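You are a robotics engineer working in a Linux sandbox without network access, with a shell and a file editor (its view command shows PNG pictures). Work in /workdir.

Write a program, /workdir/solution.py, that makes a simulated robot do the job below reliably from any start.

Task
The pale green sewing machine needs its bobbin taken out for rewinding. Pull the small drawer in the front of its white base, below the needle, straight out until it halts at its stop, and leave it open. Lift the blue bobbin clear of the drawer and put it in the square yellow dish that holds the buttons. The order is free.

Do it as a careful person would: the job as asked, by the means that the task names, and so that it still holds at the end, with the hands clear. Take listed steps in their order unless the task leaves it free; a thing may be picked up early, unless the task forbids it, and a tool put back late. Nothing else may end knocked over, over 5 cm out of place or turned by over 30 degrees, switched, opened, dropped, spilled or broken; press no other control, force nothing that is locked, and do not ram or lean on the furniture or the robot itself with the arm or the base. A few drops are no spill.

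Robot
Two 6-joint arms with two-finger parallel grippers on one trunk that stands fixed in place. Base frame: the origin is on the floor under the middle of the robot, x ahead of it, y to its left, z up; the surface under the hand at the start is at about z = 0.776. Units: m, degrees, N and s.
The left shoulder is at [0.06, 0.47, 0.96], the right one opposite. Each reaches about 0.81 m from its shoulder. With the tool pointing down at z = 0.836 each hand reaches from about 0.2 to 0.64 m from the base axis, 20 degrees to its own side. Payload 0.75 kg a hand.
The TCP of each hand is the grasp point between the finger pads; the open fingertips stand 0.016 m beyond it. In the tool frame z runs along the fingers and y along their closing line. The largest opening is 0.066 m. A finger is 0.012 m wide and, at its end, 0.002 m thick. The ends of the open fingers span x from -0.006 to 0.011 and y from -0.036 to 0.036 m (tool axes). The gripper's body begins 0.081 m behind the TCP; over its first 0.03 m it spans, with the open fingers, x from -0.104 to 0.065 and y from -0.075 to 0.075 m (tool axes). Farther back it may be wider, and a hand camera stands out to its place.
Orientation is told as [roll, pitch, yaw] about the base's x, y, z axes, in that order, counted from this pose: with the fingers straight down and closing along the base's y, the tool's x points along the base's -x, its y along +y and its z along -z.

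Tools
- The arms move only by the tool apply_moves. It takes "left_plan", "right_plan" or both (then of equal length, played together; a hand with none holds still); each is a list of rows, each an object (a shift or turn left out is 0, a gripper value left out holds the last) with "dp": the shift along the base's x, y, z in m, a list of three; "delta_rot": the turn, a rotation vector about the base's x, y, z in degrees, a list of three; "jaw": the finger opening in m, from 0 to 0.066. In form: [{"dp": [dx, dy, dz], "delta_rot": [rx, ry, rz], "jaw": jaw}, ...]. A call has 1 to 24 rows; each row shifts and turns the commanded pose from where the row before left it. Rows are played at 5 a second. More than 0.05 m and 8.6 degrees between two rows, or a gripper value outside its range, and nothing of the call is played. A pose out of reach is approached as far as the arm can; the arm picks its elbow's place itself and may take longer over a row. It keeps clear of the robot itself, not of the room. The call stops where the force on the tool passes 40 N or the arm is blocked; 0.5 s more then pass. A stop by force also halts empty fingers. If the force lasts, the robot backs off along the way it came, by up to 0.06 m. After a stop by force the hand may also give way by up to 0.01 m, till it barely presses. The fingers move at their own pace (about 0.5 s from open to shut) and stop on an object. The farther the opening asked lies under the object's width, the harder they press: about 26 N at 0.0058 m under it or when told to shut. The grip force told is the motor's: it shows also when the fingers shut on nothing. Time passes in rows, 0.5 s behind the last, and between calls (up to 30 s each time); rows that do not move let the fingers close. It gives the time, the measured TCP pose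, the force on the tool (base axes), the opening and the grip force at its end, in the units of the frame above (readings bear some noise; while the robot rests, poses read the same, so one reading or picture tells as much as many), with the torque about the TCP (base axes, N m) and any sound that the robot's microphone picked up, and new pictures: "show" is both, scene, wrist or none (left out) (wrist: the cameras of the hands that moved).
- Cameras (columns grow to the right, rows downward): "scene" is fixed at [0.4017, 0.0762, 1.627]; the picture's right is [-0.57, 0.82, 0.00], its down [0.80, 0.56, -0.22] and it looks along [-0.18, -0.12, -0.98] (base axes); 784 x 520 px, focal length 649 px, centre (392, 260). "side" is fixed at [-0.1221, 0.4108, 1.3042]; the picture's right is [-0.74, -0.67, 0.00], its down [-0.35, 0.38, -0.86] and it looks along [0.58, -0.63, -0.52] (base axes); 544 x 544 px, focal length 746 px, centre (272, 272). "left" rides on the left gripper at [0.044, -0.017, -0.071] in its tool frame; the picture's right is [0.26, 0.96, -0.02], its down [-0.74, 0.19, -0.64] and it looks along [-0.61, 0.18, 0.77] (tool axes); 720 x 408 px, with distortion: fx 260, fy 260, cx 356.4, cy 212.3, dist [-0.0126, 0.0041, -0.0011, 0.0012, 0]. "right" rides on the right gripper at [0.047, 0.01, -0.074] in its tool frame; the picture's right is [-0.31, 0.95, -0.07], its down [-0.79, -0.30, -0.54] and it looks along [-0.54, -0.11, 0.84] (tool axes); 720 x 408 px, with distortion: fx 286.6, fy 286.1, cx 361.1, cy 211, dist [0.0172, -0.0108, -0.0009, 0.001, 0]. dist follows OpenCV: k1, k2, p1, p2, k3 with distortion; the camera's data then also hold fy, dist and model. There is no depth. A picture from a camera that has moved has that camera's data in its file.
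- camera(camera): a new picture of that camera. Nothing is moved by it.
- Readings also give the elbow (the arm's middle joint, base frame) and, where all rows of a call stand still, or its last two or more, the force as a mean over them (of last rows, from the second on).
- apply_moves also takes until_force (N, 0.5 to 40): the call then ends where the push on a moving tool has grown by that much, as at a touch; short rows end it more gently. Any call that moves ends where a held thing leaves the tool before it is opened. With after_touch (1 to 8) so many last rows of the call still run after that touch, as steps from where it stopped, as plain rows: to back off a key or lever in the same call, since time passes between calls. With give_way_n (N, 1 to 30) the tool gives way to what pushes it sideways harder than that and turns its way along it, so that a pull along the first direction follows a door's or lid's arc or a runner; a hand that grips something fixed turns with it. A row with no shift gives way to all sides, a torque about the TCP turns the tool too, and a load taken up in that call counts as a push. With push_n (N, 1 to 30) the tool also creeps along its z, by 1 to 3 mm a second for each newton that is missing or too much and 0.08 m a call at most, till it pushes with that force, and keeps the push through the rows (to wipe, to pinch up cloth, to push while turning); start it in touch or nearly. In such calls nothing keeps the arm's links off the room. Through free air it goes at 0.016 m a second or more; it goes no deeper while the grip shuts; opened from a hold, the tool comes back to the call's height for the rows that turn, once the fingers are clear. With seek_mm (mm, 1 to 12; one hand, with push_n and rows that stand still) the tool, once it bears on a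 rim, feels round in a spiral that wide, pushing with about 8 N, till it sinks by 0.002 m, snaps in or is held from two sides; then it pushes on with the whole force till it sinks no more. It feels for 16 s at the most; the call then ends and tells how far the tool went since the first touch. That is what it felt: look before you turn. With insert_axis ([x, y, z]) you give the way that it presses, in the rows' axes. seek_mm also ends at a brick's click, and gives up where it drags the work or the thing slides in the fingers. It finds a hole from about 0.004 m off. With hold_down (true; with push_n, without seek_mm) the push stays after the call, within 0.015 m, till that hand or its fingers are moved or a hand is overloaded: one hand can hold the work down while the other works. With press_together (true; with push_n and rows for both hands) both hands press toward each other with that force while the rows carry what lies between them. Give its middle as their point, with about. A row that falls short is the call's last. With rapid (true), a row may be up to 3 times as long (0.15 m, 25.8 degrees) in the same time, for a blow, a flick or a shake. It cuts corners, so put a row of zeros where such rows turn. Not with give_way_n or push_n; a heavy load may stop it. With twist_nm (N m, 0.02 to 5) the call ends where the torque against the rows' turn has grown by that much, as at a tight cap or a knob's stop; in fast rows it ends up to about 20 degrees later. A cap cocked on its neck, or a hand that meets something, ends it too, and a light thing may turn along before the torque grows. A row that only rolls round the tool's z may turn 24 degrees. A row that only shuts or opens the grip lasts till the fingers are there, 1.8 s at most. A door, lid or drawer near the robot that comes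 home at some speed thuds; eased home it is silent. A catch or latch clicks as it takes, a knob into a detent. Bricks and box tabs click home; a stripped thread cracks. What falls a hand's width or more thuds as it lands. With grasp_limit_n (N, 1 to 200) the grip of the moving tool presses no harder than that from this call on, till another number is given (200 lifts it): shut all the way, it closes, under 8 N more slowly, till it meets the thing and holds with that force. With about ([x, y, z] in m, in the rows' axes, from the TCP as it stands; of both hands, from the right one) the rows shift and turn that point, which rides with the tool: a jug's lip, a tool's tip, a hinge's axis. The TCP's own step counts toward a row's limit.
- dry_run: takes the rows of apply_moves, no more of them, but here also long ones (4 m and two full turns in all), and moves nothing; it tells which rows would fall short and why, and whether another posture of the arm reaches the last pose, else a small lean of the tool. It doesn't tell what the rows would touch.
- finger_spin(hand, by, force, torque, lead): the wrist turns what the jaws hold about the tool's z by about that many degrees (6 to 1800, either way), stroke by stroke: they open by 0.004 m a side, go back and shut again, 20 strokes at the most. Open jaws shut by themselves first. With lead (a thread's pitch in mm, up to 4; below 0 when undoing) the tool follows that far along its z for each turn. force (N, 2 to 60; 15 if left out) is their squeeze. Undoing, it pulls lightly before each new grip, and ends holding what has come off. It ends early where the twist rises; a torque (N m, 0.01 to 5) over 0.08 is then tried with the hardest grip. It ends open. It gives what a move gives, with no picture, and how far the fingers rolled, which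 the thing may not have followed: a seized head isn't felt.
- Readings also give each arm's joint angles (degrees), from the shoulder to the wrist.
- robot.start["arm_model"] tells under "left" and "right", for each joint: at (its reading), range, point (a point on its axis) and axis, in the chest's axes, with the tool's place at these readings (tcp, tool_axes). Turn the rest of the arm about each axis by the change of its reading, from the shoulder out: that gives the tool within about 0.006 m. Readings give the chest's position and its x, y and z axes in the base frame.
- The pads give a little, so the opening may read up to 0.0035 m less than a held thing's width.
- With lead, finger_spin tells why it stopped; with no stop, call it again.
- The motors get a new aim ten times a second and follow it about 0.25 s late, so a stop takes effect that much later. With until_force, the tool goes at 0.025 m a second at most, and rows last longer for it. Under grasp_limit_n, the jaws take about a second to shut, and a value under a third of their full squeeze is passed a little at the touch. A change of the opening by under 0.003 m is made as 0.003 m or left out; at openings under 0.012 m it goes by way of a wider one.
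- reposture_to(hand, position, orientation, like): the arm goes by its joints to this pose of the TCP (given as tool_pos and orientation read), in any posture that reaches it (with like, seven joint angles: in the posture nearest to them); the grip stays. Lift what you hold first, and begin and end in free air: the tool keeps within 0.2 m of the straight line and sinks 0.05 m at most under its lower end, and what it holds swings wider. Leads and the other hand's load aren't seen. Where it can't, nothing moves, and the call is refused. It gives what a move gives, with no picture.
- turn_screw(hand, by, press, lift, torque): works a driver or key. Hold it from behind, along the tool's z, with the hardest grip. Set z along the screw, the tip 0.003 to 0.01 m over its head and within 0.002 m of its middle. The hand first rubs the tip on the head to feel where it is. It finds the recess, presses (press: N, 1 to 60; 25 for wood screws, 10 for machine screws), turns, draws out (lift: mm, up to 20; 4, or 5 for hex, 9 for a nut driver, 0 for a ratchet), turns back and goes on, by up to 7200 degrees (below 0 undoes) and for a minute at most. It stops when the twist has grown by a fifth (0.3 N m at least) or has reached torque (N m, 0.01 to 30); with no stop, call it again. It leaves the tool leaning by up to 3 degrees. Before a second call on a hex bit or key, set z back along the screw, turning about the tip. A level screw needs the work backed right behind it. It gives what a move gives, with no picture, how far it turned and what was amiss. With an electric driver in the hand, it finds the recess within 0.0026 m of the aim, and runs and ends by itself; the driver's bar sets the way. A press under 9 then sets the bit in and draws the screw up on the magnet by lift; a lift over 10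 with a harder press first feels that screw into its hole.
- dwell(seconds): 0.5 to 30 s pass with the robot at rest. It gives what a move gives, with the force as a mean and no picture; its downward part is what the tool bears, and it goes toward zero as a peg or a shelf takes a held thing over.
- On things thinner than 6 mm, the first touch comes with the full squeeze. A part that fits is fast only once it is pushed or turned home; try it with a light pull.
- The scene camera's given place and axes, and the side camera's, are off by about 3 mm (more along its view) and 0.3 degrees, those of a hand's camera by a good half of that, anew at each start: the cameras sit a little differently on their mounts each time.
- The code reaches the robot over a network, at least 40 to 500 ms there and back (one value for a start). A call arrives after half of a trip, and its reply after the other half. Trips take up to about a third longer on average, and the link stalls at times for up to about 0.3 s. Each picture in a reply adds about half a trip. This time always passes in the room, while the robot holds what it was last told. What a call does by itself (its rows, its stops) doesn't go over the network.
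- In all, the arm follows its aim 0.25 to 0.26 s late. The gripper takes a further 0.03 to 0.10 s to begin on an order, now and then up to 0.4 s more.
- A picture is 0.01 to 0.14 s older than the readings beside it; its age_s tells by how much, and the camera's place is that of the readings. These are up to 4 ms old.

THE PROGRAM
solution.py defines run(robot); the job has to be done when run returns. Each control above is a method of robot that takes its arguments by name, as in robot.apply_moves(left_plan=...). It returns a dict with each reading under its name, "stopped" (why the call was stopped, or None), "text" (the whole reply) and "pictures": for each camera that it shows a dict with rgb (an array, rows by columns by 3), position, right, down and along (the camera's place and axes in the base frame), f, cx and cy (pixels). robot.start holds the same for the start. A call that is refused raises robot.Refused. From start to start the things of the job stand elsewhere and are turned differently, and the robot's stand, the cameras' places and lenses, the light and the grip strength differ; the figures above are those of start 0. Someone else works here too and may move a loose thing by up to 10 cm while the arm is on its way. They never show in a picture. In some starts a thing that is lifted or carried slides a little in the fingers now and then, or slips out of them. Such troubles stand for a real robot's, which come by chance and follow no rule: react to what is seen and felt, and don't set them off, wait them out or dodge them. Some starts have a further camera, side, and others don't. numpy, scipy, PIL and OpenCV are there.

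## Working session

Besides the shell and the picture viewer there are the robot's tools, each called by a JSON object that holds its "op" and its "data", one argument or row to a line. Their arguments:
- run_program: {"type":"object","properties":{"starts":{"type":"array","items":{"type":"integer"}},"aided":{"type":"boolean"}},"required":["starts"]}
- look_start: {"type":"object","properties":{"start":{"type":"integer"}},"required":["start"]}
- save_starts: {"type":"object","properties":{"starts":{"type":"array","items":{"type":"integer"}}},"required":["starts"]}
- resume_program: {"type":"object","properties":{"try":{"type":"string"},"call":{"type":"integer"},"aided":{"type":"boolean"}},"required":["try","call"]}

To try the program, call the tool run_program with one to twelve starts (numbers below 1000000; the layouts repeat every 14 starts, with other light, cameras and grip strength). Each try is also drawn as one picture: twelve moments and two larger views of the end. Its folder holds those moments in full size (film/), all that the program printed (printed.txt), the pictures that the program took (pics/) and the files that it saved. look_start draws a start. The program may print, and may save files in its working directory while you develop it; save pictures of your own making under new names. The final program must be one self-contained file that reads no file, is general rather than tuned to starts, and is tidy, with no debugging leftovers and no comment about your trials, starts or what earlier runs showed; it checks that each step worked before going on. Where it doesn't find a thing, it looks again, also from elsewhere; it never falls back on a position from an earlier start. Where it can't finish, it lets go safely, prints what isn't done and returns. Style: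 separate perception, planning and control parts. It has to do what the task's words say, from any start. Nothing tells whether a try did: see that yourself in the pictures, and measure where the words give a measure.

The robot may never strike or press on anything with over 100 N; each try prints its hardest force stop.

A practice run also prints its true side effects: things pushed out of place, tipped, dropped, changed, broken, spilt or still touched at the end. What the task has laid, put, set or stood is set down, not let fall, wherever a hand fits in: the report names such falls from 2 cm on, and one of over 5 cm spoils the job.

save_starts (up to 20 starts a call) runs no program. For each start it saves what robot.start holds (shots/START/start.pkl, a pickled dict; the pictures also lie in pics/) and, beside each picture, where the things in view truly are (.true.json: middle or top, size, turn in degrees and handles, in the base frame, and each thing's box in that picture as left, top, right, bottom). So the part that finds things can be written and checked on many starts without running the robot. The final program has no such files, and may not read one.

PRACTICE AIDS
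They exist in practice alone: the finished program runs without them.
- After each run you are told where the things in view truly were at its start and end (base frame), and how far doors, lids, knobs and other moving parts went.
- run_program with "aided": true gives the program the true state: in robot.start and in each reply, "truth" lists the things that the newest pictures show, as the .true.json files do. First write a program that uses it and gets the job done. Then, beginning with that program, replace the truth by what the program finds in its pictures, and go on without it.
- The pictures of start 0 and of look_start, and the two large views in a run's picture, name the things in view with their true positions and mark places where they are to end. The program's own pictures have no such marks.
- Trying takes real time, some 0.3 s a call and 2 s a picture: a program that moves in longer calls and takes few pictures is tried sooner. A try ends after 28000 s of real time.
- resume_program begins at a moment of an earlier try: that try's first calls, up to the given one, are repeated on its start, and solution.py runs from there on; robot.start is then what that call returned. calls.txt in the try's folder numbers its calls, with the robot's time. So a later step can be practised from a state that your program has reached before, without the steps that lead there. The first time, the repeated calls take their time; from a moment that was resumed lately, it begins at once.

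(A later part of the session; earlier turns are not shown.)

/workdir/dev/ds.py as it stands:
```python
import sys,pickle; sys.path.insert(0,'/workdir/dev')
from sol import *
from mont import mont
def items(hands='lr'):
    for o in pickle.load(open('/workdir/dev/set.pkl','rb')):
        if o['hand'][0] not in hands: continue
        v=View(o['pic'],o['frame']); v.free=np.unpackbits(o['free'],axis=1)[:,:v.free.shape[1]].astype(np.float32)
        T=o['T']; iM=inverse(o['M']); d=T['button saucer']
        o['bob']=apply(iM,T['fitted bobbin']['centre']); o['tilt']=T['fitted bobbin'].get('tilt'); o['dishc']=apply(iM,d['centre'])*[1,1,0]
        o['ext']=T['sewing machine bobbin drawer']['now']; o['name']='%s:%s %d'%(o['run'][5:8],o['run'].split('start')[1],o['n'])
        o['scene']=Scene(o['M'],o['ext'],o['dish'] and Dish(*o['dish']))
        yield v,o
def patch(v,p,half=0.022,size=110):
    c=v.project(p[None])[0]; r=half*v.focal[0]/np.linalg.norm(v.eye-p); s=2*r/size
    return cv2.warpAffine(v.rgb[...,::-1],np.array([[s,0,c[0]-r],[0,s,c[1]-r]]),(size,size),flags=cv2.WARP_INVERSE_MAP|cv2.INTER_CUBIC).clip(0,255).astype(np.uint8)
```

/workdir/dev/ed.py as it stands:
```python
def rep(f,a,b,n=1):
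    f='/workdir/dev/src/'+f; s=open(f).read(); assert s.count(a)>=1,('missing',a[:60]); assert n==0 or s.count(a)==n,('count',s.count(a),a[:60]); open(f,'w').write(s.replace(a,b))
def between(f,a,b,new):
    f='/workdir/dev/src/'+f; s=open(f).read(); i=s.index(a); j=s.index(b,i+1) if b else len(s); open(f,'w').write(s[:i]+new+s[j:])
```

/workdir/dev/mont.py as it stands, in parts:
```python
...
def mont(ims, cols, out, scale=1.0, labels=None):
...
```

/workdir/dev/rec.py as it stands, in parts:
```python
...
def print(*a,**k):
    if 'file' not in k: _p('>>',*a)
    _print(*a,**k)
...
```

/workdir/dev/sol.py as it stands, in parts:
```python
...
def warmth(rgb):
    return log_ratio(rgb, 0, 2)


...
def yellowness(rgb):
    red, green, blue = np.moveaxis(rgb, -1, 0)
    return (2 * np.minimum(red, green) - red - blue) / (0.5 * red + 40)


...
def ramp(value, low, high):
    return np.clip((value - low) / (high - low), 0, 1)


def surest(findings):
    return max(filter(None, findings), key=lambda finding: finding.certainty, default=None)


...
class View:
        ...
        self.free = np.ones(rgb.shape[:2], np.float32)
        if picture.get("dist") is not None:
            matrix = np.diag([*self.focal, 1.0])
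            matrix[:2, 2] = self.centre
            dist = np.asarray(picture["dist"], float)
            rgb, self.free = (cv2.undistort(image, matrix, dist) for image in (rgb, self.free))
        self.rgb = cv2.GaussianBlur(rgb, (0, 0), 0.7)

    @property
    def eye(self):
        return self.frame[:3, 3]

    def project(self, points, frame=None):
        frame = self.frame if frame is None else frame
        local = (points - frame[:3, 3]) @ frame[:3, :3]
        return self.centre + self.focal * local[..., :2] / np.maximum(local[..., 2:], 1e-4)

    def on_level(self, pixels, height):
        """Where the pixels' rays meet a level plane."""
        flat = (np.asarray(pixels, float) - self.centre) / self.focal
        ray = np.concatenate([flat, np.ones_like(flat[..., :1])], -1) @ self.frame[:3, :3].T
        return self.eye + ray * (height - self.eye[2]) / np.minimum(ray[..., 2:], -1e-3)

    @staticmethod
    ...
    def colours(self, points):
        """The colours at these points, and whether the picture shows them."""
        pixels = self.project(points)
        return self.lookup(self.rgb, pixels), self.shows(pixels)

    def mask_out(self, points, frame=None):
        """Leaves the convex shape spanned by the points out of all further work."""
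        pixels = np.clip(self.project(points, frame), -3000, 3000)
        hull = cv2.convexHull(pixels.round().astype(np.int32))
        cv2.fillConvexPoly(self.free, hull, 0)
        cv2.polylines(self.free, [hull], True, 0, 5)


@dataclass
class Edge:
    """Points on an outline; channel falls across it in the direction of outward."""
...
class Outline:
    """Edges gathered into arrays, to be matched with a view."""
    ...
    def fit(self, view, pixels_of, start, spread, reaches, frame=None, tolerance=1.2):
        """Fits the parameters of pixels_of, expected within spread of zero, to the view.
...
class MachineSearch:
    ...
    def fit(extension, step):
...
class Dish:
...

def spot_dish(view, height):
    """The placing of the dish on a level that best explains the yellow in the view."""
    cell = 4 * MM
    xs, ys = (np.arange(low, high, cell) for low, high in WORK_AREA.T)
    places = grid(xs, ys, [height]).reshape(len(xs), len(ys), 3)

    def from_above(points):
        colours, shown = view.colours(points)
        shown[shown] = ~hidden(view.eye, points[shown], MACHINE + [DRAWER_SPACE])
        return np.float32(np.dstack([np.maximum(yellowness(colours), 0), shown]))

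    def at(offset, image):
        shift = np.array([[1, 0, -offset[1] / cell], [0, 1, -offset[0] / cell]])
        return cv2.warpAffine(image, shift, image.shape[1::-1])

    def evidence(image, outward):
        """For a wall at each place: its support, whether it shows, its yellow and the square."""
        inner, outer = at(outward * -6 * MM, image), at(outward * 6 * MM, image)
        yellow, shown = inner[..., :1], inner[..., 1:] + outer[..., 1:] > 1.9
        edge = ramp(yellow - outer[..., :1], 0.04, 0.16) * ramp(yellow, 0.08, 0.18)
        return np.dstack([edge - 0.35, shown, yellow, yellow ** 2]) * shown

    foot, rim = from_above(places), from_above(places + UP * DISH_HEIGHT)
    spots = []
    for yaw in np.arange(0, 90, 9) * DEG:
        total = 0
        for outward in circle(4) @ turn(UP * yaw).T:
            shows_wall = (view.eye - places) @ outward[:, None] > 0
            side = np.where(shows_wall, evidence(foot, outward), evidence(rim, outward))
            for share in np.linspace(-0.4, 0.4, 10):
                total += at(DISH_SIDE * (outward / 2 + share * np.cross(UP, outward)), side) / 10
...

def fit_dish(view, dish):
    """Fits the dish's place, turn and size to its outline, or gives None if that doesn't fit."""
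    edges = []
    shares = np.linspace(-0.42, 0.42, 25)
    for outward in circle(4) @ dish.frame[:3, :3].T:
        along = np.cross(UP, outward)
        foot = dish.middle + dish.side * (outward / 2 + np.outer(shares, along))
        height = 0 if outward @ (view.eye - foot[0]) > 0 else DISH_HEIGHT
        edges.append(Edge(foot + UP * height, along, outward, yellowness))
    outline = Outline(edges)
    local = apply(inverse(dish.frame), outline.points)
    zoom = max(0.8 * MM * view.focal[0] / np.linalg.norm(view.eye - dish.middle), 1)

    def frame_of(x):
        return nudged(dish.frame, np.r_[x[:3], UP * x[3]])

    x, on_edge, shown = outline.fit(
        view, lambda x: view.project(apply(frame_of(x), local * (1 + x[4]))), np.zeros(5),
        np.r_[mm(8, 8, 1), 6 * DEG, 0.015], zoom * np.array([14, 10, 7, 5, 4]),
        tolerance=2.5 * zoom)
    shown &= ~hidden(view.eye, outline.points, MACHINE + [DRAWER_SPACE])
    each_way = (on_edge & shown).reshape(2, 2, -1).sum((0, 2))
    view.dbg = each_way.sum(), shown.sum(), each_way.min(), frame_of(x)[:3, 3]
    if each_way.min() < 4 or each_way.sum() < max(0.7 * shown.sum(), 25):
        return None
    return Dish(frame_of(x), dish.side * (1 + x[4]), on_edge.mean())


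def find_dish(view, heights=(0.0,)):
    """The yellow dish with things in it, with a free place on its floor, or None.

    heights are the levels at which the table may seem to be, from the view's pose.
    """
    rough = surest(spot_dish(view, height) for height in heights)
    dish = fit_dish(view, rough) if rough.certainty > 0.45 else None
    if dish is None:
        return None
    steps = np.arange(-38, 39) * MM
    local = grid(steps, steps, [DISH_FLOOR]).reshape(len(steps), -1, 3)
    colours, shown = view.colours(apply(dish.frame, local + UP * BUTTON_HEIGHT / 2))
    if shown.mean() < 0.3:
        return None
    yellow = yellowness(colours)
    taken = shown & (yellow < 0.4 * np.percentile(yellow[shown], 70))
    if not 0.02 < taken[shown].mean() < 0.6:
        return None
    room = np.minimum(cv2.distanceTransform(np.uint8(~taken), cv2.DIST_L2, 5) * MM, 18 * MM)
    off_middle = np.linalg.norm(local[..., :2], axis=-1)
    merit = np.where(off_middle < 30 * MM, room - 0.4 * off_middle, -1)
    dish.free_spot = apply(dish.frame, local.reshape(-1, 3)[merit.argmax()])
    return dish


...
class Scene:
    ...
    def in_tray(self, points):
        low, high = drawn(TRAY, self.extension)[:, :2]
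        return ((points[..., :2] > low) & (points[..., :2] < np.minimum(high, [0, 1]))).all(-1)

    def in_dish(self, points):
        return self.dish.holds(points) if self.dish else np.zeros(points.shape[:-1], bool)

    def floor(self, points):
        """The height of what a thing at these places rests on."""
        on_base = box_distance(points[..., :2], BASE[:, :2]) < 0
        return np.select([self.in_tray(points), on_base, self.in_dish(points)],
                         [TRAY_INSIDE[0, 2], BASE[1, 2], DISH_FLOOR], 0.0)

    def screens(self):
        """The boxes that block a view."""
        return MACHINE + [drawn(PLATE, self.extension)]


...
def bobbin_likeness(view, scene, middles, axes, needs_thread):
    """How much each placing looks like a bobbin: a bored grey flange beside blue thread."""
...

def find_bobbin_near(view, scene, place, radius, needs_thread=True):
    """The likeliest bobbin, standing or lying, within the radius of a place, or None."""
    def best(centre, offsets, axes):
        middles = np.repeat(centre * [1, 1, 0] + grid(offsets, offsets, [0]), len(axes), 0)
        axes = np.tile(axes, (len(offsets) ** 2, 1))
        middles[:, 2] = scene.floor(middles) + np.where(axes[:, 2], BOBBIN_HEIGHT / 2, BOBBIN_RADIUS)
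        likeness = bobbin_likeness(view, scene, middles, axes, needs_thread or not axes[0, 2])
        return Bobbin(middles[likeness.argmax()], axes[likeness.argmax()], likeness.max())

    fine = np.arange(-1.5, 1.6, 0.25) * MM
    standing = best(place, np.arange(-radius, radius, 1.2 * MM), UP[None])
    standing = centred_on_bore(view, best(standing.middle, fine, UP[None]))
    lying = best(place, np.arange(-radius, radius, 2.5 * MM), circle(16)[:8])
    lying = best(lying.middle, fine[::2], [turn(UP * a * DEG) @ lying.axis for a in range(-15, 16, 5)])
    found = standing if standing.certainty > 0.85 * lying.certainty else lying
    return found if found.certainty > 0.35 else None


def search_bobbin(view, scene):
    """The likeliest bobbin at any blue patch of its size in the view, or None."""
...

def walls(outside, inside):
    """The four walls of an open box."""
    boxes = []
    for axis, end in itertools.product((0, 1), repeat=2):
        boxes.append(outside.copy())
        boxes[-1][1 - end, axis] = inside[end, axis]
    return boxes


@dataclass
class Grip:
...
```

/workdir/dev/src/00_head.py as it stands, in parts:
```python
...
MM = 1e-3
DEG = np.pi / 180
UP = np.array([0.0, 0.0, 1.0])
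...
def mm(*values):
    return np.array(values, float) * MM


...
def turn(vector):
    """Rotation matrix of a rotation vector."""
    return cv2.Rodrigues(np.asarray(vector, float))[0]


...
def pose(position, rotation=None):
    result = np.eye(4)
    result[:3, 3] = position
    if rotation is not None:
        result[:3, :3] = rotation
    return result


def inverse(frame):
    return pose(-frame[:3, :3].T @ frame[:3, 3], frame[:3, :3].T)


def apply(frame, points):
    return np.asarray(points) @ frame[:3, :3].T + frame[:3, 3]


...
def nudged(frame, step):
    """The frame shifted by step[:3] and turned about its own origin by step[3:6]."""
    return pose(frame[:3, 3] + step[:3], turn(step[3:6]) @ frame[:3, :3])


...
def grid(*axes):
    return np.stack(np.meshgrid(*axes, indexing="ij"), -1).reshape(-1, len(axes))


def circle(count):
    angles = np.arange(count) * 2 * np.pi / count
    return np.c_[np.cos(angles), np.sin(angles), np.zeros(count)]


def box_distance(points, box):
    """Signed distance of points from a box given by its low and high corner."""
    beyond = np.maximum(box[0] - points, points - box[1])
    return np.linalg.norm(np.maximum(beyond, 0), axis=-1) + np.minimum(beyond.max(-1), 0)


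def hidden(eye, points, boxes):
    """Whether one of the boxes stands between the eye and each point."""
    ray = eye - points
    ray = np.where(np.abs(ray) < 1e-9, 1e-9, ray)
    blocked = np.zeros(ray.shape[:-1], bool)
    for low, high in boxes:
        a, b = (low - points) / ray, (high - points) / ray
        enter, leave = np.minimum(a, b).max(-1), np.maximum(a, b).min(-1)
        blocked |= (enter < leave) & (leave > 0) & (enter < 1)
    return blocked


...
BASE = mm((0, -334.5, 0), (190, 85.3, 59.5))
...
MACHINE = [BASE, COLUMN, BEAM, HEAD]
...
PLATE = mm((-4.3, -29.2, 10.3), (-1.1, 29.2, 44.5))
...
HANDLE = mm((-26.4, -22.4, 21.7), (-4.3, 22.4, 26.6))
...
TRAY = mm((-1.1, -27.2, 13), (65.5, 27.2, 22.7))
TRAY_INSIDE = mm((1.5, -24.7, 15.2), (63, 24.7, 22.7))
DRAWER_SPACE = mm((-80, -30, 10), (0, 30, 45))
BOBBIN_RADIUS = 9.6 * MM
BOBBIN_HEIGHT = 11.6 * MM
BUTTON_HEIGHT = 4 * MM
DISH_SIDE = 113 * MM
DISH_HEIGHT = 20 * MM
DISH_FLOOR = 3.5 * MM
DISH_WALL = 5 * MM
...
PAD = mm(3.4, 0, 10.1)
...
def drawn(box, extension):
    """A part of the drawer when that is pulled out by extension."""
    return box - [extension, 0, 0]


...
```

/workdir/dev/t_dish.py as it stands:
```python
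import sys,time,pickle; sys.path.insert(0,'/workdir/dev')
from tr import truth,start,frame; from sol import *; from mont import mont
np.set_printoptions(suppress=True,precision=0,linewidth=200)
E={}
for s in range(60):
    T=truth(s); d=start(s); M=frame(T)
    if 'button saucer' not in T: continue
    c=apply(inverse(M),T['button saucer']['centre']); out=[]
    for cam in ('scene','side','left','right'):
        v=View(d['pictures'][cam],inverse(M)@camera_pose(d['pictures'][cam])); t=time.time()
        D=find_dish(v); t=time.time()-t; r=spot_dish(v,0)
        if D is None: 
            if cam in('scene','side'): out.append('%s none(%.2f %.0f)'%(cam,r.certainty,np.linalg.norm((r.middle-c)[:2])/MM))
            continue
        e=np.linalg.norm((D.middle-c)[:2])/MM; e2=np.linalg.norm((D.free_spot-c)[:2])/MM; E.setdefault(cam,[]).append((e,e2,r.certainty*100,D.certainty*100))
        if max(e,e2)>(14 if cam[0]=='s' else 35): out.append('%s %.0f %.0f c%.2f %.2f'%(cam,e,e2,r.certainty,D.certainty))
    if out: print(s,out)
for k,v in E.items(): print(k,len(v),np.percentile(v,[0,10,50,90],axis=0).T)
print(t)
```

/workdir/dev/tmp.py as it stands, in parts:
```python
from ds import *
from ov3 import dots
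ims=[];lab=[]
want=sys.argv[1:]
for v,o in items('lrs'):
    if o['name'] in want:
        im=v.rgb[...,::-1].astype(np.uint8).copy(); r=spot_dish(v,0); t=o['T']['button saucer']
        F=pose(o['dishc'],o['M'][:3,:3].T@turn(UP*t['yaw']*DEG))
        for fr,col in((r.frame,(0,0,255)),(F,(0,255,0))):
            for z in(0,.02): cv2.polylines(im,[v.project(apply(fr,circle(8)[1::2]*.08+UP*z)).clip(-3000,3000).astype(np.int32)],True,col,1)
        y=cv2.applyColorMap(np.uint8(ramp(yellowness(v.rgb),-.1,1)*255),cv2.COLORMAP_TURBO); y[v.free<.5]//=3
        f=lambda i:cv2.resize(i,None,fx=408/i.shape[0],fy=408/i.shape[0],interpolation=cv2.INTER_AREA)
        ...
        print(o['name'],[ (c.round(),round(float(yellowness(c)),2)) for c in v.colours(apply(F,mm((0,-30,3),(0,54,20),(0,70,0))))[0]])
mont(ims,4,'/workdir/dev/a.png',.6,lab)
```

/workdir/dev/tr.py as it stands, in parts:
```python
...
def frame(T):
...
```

```bash
cd /workdir; python3 - <<'E'
import sys; sys.path.insert(0,'dev')
from ed import *
f='30_dish.py'
rep(f,'''def spot_dish(view, height):
    """The placing of the dish on a level that best explains the yellow in the view."""''','''def spot_dish(view):
    """The placing of the dish on the table that best explains the yellow in the view."""''')
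rep(f,'grid(xs, ys, [height])','grid(xs, ys, [0])')
rep(f,'''        return np.float32(np.dstack([np.maximum(yellowness(colours), 0), shown]))''','''        yellow = np.maximum(yellowness(colours), 0) * ramp(warmth(colours), 0.3, 0.5)
        return np.float32(np.dstack([yellow, shown]))''')
between(f,'    foot, rim = from_above','def fit_dish','''    def best_placing(yaw, side, evidences):
        support, shown, yellow, square = np.moveaxis(sum(
            at(side * (outward / 2 + share * np.cross(UP, outward)), image)
            for outward, image in evidences for share in np.linspace(-0.4, 0.4, 8)) / 8, -1, 0)
        uneven = np.sqrt(np.maximum(square * shown / (yellow ** 2 + 1e-6) - 1, 0))
        score = support * ramp(uneven, 0.7, 0.15)
        return Dish(pose(places.reshape(-1, 3)[score.argmax()], turn(UP * yaw)), side, score.max())

    foot, rim = from_above(places), from_above(places + UP * DISH_HEIGHT)
    spots = []
    for yaw in np.arange(0, 90, 9) * DEG:
        evidences = [(outward, np.where((view.eye - places) @ outward[:, None] > 0,
                                        evidence(foot, outward), evidence(rim, outward)))
                     for outward in circle(4) @ turn(UP * yaw).T]
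        spots += [best_placing(yaw, DISH_SIDE * scale, evidences) for scale in (0.92, 1, 1.08)]
    return surest(spots)


''')
between(f,'def fit_dish','    steps = np.arange(-38','''def fit_dish(view, dish, known):
    """Fits the dish's place, turn and size to its outline, or gives None if that doesn't fit."""
    edges = []
    shares = np.linspace(-0.42, 0.42, 25)
    for outward in circle(4) @ dish.frame[:3, :3].T:
        along = np.cross(UP, outward)
        foot = dish.middle + dish.side * (outward / 2 + np.outer(shares, along))
        height = 0 if outward @ (view.eye - foot[0]) > 0 else DISH_HEIGHT
        edges.append(Edge(foot + UP * height, along, outward, yellowness))
    outline = Outline(edges)
    side, doubt = (known.side, 0.012) if known else (DISH_SIDE, 0.04)
    local = apply(inverse(dish.frame), outline.points) * [side / dish.side, side / dish.side, 1]
    zoom = max(0.8 * MM * view.focal[0] / np.linalg.norm(view.eye - dish.middle), 1)

    def frame_of(x):
        return nudged(dish.frame, np.r_[x[:3], UP * x[3]])

    x, on_edge, shown = outline.fit(
        view, lambda x: view.project(apply(frame_of(x), local * (1 + x[4]))),
        np.r_[0, 0, 0, 0, dish.side / side - 1], np.r_[mm(8, 8, 1), 6 * DEG, doubt / 4],
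        zoom * np.array([14, 10, 7, 5, 4]), tolerance=2.5 * zoom)
    shown &= ~hidden(view.eye, outline.points, MACHINE + [DRAWER_SPACE])
    each_way = (on_edge & shown).reshape(2, 2, -1).sum((0, 2))
    view.dbg = each_way.sum(), shown.sum(), each_way.min(), frame_of(x)[:3, 3]
    if each_way.min() < 4 or each_way.sum() < max(0.7 * shown.sum(), 25):
        return None
    return Dish(frame_of(x), side * (1 + x[4]), on_edge.mean())


def find_dish(view, known=None):
    """The yellow dish with things in it, with a free place on its floor, or None.

    An earlier finding, if known, tells its size.
    """
    rough = spot_dish(view)
    dish = fit_dish(view, rough, known) if rough.certainty > 0.55 else None
    if dish is None:
        return None
''')
rep('00_head.py','DISH_SIDE = 113 * MM','DISH_SIDE = 111 * MM')
E
dev/build.sh dev/rec.py; cat > dev/t_dish2.py <<'E'
from ds import *
import sol
rows=[]
for v,o in items(sys.argv[1]):
    c=o['dishc']; t=o['T']['button saucer']; side=t['size'][0]; held=o['bob'][2]>.032 and o['jaw']
    if held: v.mask_out(PAD+grid(*[mm(-11,11)]*3),o['mount'])
    F=pose(c,o['M'][:3,:3].T@turn(UP*t['yaw']*DEG))
    P=apply(F,grid(*[np.linspace(-.5,.5,12)*side]*2,[.012])); vis=(v.colours(P)[1]&~hidden(v.eye,P,MACHINE)).mean()
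    r=spot_dish(v); v.dbg=(0,0,0,c+9); sd=sol.spot_dish; sol.spot_dish=lambda v:r; f=find_dish(v,Dish(F,side-.002) if o['jaw'] else None); sol.spot_dish=sd
    rows.append((vis,o['name'],r.certainty,np.linalg.norm(r.middle-c)*1e3,*v.dbg[:3],np.linalg.norm((v.dbg[3]-c)[:2])*1e3,f is not None,np.linalg.norm(f.free_spot-f.middle-UP*DISH_FLOOR)*1e3 if f else -1,np.linalg.norm(v.eye-c)*1e3,'HELD'*bool(held),v.dbg[3][2]*1e3,(f.side-side)*1e3 if f else 0))
rows.sort(key=lambda r:-r[0])
for r in rows:
    if (r[0]>.4 and not r[8]) or (r[8] and r[7]>9) or r[11]: print('vis %.2f %s rough c%.2f e%.0f fit %d/%d min %d e%.1f %s spot %.0f dist %.0f %s z%.0f side%+.0f'%r)
print(sum(r[0]>.4 for r in rows),sum(r[8] for r in rows),len(rows),'false rough',sorted([round(float(r[2]),2) for r in rows if r[3]>30])[-8:],'side',np.percentile([r[-1] for r in rows if r[8]],[0,10,50,90,100]).round(1))
E
sed -i 's/r=spot_dish(v,0)/r=spot_dish(v)/' dev/t_dish.py dev/tmp.py
(python3 dev/t_dish2.py lr > /tmp/o1 2>&1 &  python3 dev/t_dish2.py s > /tmp/o2 2>&1; python3 dev/t_dish.py >/tmp/o3 2>&1; wait); cat /tmp/o1 /tmp/o2; tr '\n' ' ' < /tmp/o3
```

```text
vis 0.82 010:8 51 rough c0.97 e21 fit 55/55 min 23 e13.5 True spot 0 dist 126 HELD z-6 side-2
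vis 0.80 010:12 100 rough c1.38 e2 fit 42/52 min 20 e9.3 True spot 6 dist 209  z-0 side-2
vis 0.70 010:10 54 rough c1.07 e2 fit 46/46 min 4 e3.9 True spot 0 dist 137 HELD z2 side-2
vis 0.65 010:12 103 rough c0.94 e4 fit 32/42 min 11 e14.3 True spot 0 dist 189  z0 side-2
vis 0.63 010:9 46 rough c1.11 e6 fit 46/46 min 7 e1.8 True spot 0 dist 133 HELD z-1 side-2
vis 0.62 010:6 59 rough c1.00 e3 fit 44/44 min 21 e2.7 True spot 0 dist 125 HELD z-1 side-2
vis 0.61 010:12 55 rough c1.05 e5 fit 57/57 min 27 e0.8 True spot 0 dist 153 HELD z1 side-2
vis 0.58 010:1 59 rough c1.10 e4 fit 63/63 min 29 e1.8 True spot 0 dist 154 HELD z1 side-2
vis 0.57 010:5 86 rough c1.22 e11 fit 56/56 min 26 e5.6 True spot 0 dist 143 HELD z3 side-2
vis 0.56 010:1 65 rough c1.34 e1 fit 64/64 min 31 e1.5 True spot 0 dist 157 HELD z1 side-2
vis 0.56 009:2 54 rough c0.81 e1 fit 40/40 min 11 e1.2 True spot 0 dist 128 HELD z1 side-2
vis 0.53 010:12 61 rough c0.88 e10 fit 42/42 min 7 e0.8 True spot 0 dist 146 HELD z1 side-2
vis 0.53 010:11 55 rough c0.91 e4 fit 44/44 min 18 e1.8 True spot 0 dist 137 HELD z-1 side-2
vis 0.53 010:12 58 rough c1.21 e5 fit 58/58 min 26 e1.3 True spot 0 dist 153 HELD z1 side-2
vis 0.52 010:1 68 rough c0.90 e10 fit 33/55 min 14 e14.6 False spot -1 dist 148 HELD z1 side+0
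vis 0.51 010:1 11 rough c0.87 e3 fit 31/31 min 0 e4.2 False spot -1 dist 402  z-0 side+0
vis 0.44 010:0 49 rough c0.73 e1 fit 40/40 min 17 e1.8 True spot 0 dist 142 HELD z1 side-2
vis 0.44 010:1 62 rough c1.34 e4 fit 56/56 min 24 e2.5 True spot 0 dist 154 HELD z0 side-2
vis 0.44 010:3 51 rough c0.67 e3 fit 38/38 min 19 e1.6 True spot 0 dist 145 HELD z-0 side-2
vis 0.43 010:4 62 rough c0.84 e2 fit 35/35 min 8 e2.3 True spot 0 dist 145 HELD z2 side-2
42 43 191 false rough [0.61, 0.63, 0.64, 0.64, 0.65, 0.65, 0.71, 0.71] side [-2.5 -2.1 -2.  -1.8 -1.6]
vis 1.00 010:7 6 rough c2.60 e9 fit 100/100 min 50 e9.5 True spot 1 dist 928  z-1 side-1
vis 0.41 010:8 52 rough c1.34 e5 fit 50/51 min 25 e5.8 False spot -1 dist 846  z-0 side+0
21 20 40 false rough [0.0, 0.0, 0.0, 0.46, 0.56, 0.61, 0.65, 0.67] side [-6.  -5.4 -1.9 -0.7 -0.4]
0 ['scene none(0.41 39)'] 1 ['side none(0.90 13)'] 3 ['scene 53 47 c1.26 0.43'] 6 ['side none(0.00 390)'] 8 ['scene none(0.62 322)'] 9 ['scene none(0.50 9)'] 10 ['side none(0.35 7)'] 14 ['side 15 15 c2.60 1.00'] 17 ['side none(0.65 58)'] 23 ['side none(0.36 237)'] 24 ['scene none(0.17 7)'] 26 ['left 44 44 c1.34 0.50'] 27 ['side none(2.45 5)'] 29 ['scene none(0.40 54)'] 33 ['scene none(0.54 14)'] 37 ['scene none(0.29 8)'] 40 ['scene none(0.00 532)'] 45 ['side 21 14 c0.72 0.92'] 50 ['scene 15 15 c2.60 1.00'] 52 ['scene none(0.51 7)', 'side none(0.44 736)'] 54 ['side none(-0.00 532)'] 56 ['scene none(0.00 500)'] 57 ['scene none(1.01 337)', 'side 49 51 c1.23 0.72'] side 52 [[  1.   2.   5.  10.]  [  2.   2.   5.   9.]  [ 72. 239. 259. 260.]  [ 72.  78. 100. 100.]] left 23 [[  3.   5.  13.  26.]  [  4.   5.  13.  26.]  [ 89. 100. 161. 244.]  [ 33.  41.  63.  94.]] right 55 [[  3.   7.  12.  31.]  [  3.   7.  12.  31.]  [ 76. 144. 241. 260.]  [ 52.  64.  97.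 100.]] scene 49 [[  0.   1.   4.  10.]  [  0.   2.   4.  10.]  [ 72. 138. 246. 260.]  [ 43.  79. 100. 100.]] 0.5487377643585205 
```

```bash
cd /workdir; python3 - <<'E'
import sys; sys.path.insert(0,'dev')
from ed import *
f='40_bobbin.py'
between(f,'    def screens(self):','@dataclass\nclass Bobbin','''    def drawer(self):
        """The boxes that make up the drawer's front and walls."""
        return [drawn(box, self.extension) for box in [PLATE] + walls(TRAY, TRAY_INSIDE)]

    def screens(self):
        """The boxes that block a view."""
        return MACHINE + self.drawer()

    def wall_distance(self, points):
        """How far the points are from the base and from the walls of drawer and dish."""
        distance = np.min([box_distance(points, box) for box in self.drawer()], 0)
        distance = np.where(self.in_tray(points), distance,
                            np.minimum(distance, box_distance(points, BASE)))
        return distance

    def relief(self, points):
        """The height of whatever stands at these places."""
        solids = [(points, box) for box in [BASE, drawn(HANDLE, self.extension)] + self.drawer()]
        if self.dish:
            local = apply(inverse(self.dish.frame), points)
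            solids += [(local, box) for box in self.dish.walls()]
        return np.max([self.floor(points)] + [
            box[1, 2] * (box_distance(places[..., :2], box[:, :2]) < 0) for places, box in solids], 0)


''')
rep(f,'''        """How far the points are from the base and from the walls of drawer and dish."""
        distance = np.min([box_distance(points, box) for box in self.drawer()], 0)
        distance = np.where(self.in_tray(points), distance,
                            np.minimum(distance, box_distance(points, BASE)))
        return distance
''','''        """How far the points are from the drawer's walls."""
        return np.min([box_distance(points, box) for box in self.drawer()], 0)
''')
rep(f,'''        likeness = bobbin_likeness(view, scene, middles, axes, needs_thread or not axes[0, 2])
''','''        likeness = bobbin_likeness(view, scene, middles, axes, needs_thread or not axes[0, 2])
        cramped = np.where(axes[:, 2], BOBBIN_RADIUS, BOBBIN_HEIGHT / 2) - scene.wall_distance(middles)
        likeness -= ramp(cramped, leeway, leeway + 3 * MM)
''')
rep(f,'def find_bobbin_near(view, scene, place, radius, needs_thread=True):','def find_bobbin_near(view, scene, place, radius, needs_thread=True, leeway=2 * MM):')
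rep('30_dish.py','''    @property
    def outside(self):
        return np.array([[-self.side / 2] * 2 + [0], [self.side / 2] * 2 + [DISH_HEIGHT]])

    @property
    def inside(self):
        return self.outside + [[DISH_WALL, DISH_WALL, DISH_FLOOR], [-DISH_WALL, -DISH_WALL, 0]]
''','''    def walls(self):
        """Its four walls as boxes in its own frame."""
        outside = np.array([[-self.side / 2] * 2 + [0], [self.side / 2] * 2 + [DISH_HEIGHT]])
        return walls(outside, outside + [[DISH_WALL], [-DISH_WALL]])
''')
between('50_kin.py','\n\ndef walls',None,'')
rep('00_head.py','def hidden(eye','''def walls(outside, inside):
    """The four walls of an open box."""
    boxes = []
    for axis, end in itertools.product((0, 1), repeat=2):
        boxes.append(outside.copy())
        boxes[-1][1 - end, axis] = inside[end, axis]
    return boxes


def hidden(eye''')
E
dev/build.sh dev/rec.py; cat > dev/t_bob2.py <<'E'
from ds import *
import sol,time
from multiprocessing import Pool
cv2.setNumThreads(1)
IT=[x for x in items() if x[1]['ext']>.04 and x[1]['bob'][2]<.032]
def one(i):
    v,o=IT[i]; S=o['scene']; p=o['bob']; out=[]
    top=p+circle(8)*.005+UP*.006; vis=(v.colours(top)[1]&~hidden(v.eye,top,S.screens())).mean()
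    d=find_dish(v,S.dish)
    if d: S.dish=d
    for kind,f in(('tray',lambda:find_bobbin_near(v,S,mm(-24,0,0),24*MM,False)),('dish',lambda:d and find_bobbin_near(v,S,d.middle,55*MM,False)),('blob',lambda:search_bobbin(v,S))):
        b=f(); there={'tray':S.in_tray(p),'dish':S.in_dish(p) and d is not None,'blob':True}[kind]
        out.append((kind,o['name'],vis*there,b.certainty if b else 0,np.linalg.norm(b.middle-p)*1e3 if b else -1,np.linalg.norm(v.eye-p)*1e3,patch(v,b.middle if b else p),b and b.upright))
    return out
R=sum(Pool(2).map(one,range(len(IT))),[]); ims=[];lab=[]
for k in('tray','dish','blob'):
    r=[x for x in R if x[0]==k]; tp=[x[3] for x in r if 0<=x[4]<14]; fp=sorted([x for x in r if x[4]>=14],key=lambda x:-x[3]); fn=[x for x in r if x[2]>.9 and not(0<=x[4]<14 and x[3]>.5)]
    print(k,'TP',len(tp),np.percentile(tp,[0,10,25,50,90]).round(2),'FP',len(fp),[round(float(x[3]),2) for x in fp[:12]],'weak',len(fn))
    for tag,L in(('FP',fp[:10]),('FN',fn[:14 if k!='blob' else 0])):
        for x in L: ims.append(x[6]); lab.append('%s%s%s %.2f'%(tag,k[0],'' if x[7] else 'L',x[3]))
    print('  FP',[x[1][4:] for x in fp[:10]]); print('  FN',[x[1][4:] for x in fn[:14]])
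mont(ims,14,'/workdir/dev/a.png',1,lab)
E
time python3 dev/t_bob2.py
```

```text
tray TP 75 [0.38 0.47 0.63 0.77 0.91] FP 5 [0.79, 0.76, 0.61, 0.38, 0.35] weak 8
  FP ['1 77', '6 70', '10 64', '9 54', '0 63']
  FN ['2 47', '11 47', '4 51', '5 38', '5 77', '6 52', '8 42', '9 34']
dish TP 8 [0.6  0.63 0.65 0.68 0.88] FP 15 [1.0, 1.0, 0.94, 0.9, 0.87, 0.86, 0.78, 0.77, 0.75, 0.71, 0.68, 0.61] weak 6
  FP ['3 79', '3 82', '0 61', '2 65', '1 31', '3 95', '12 100', '0 115', '0 111', '2 32']
  FN ['2 65', '3 62', '3 79', '3 82', '3 95', '8 60']
blob TP 12 [0.41 0.42 0.57 0.75 0.78] FP 48 [1.0, 1.0, 1.0, 0.89, 0.85, 0.85, 0.84, 0.81, 0.8, 0.78, 0.76, 0.76] weak 66
  FP ['3 79', '3 82', '3 107', '2 65', '3 31', '2 38', '0 38', '10 37', '3 121', '12 100']
  FN ['2 32', '2 38', '2 43', '2 45', '2 47', '2 65', '2 68', '0 30', '0 35', '0 38', '0 40', '1 31', '1 36', '1 41']
real	1m40.116s
user	2m47.376s
sys	0m2.776s
```

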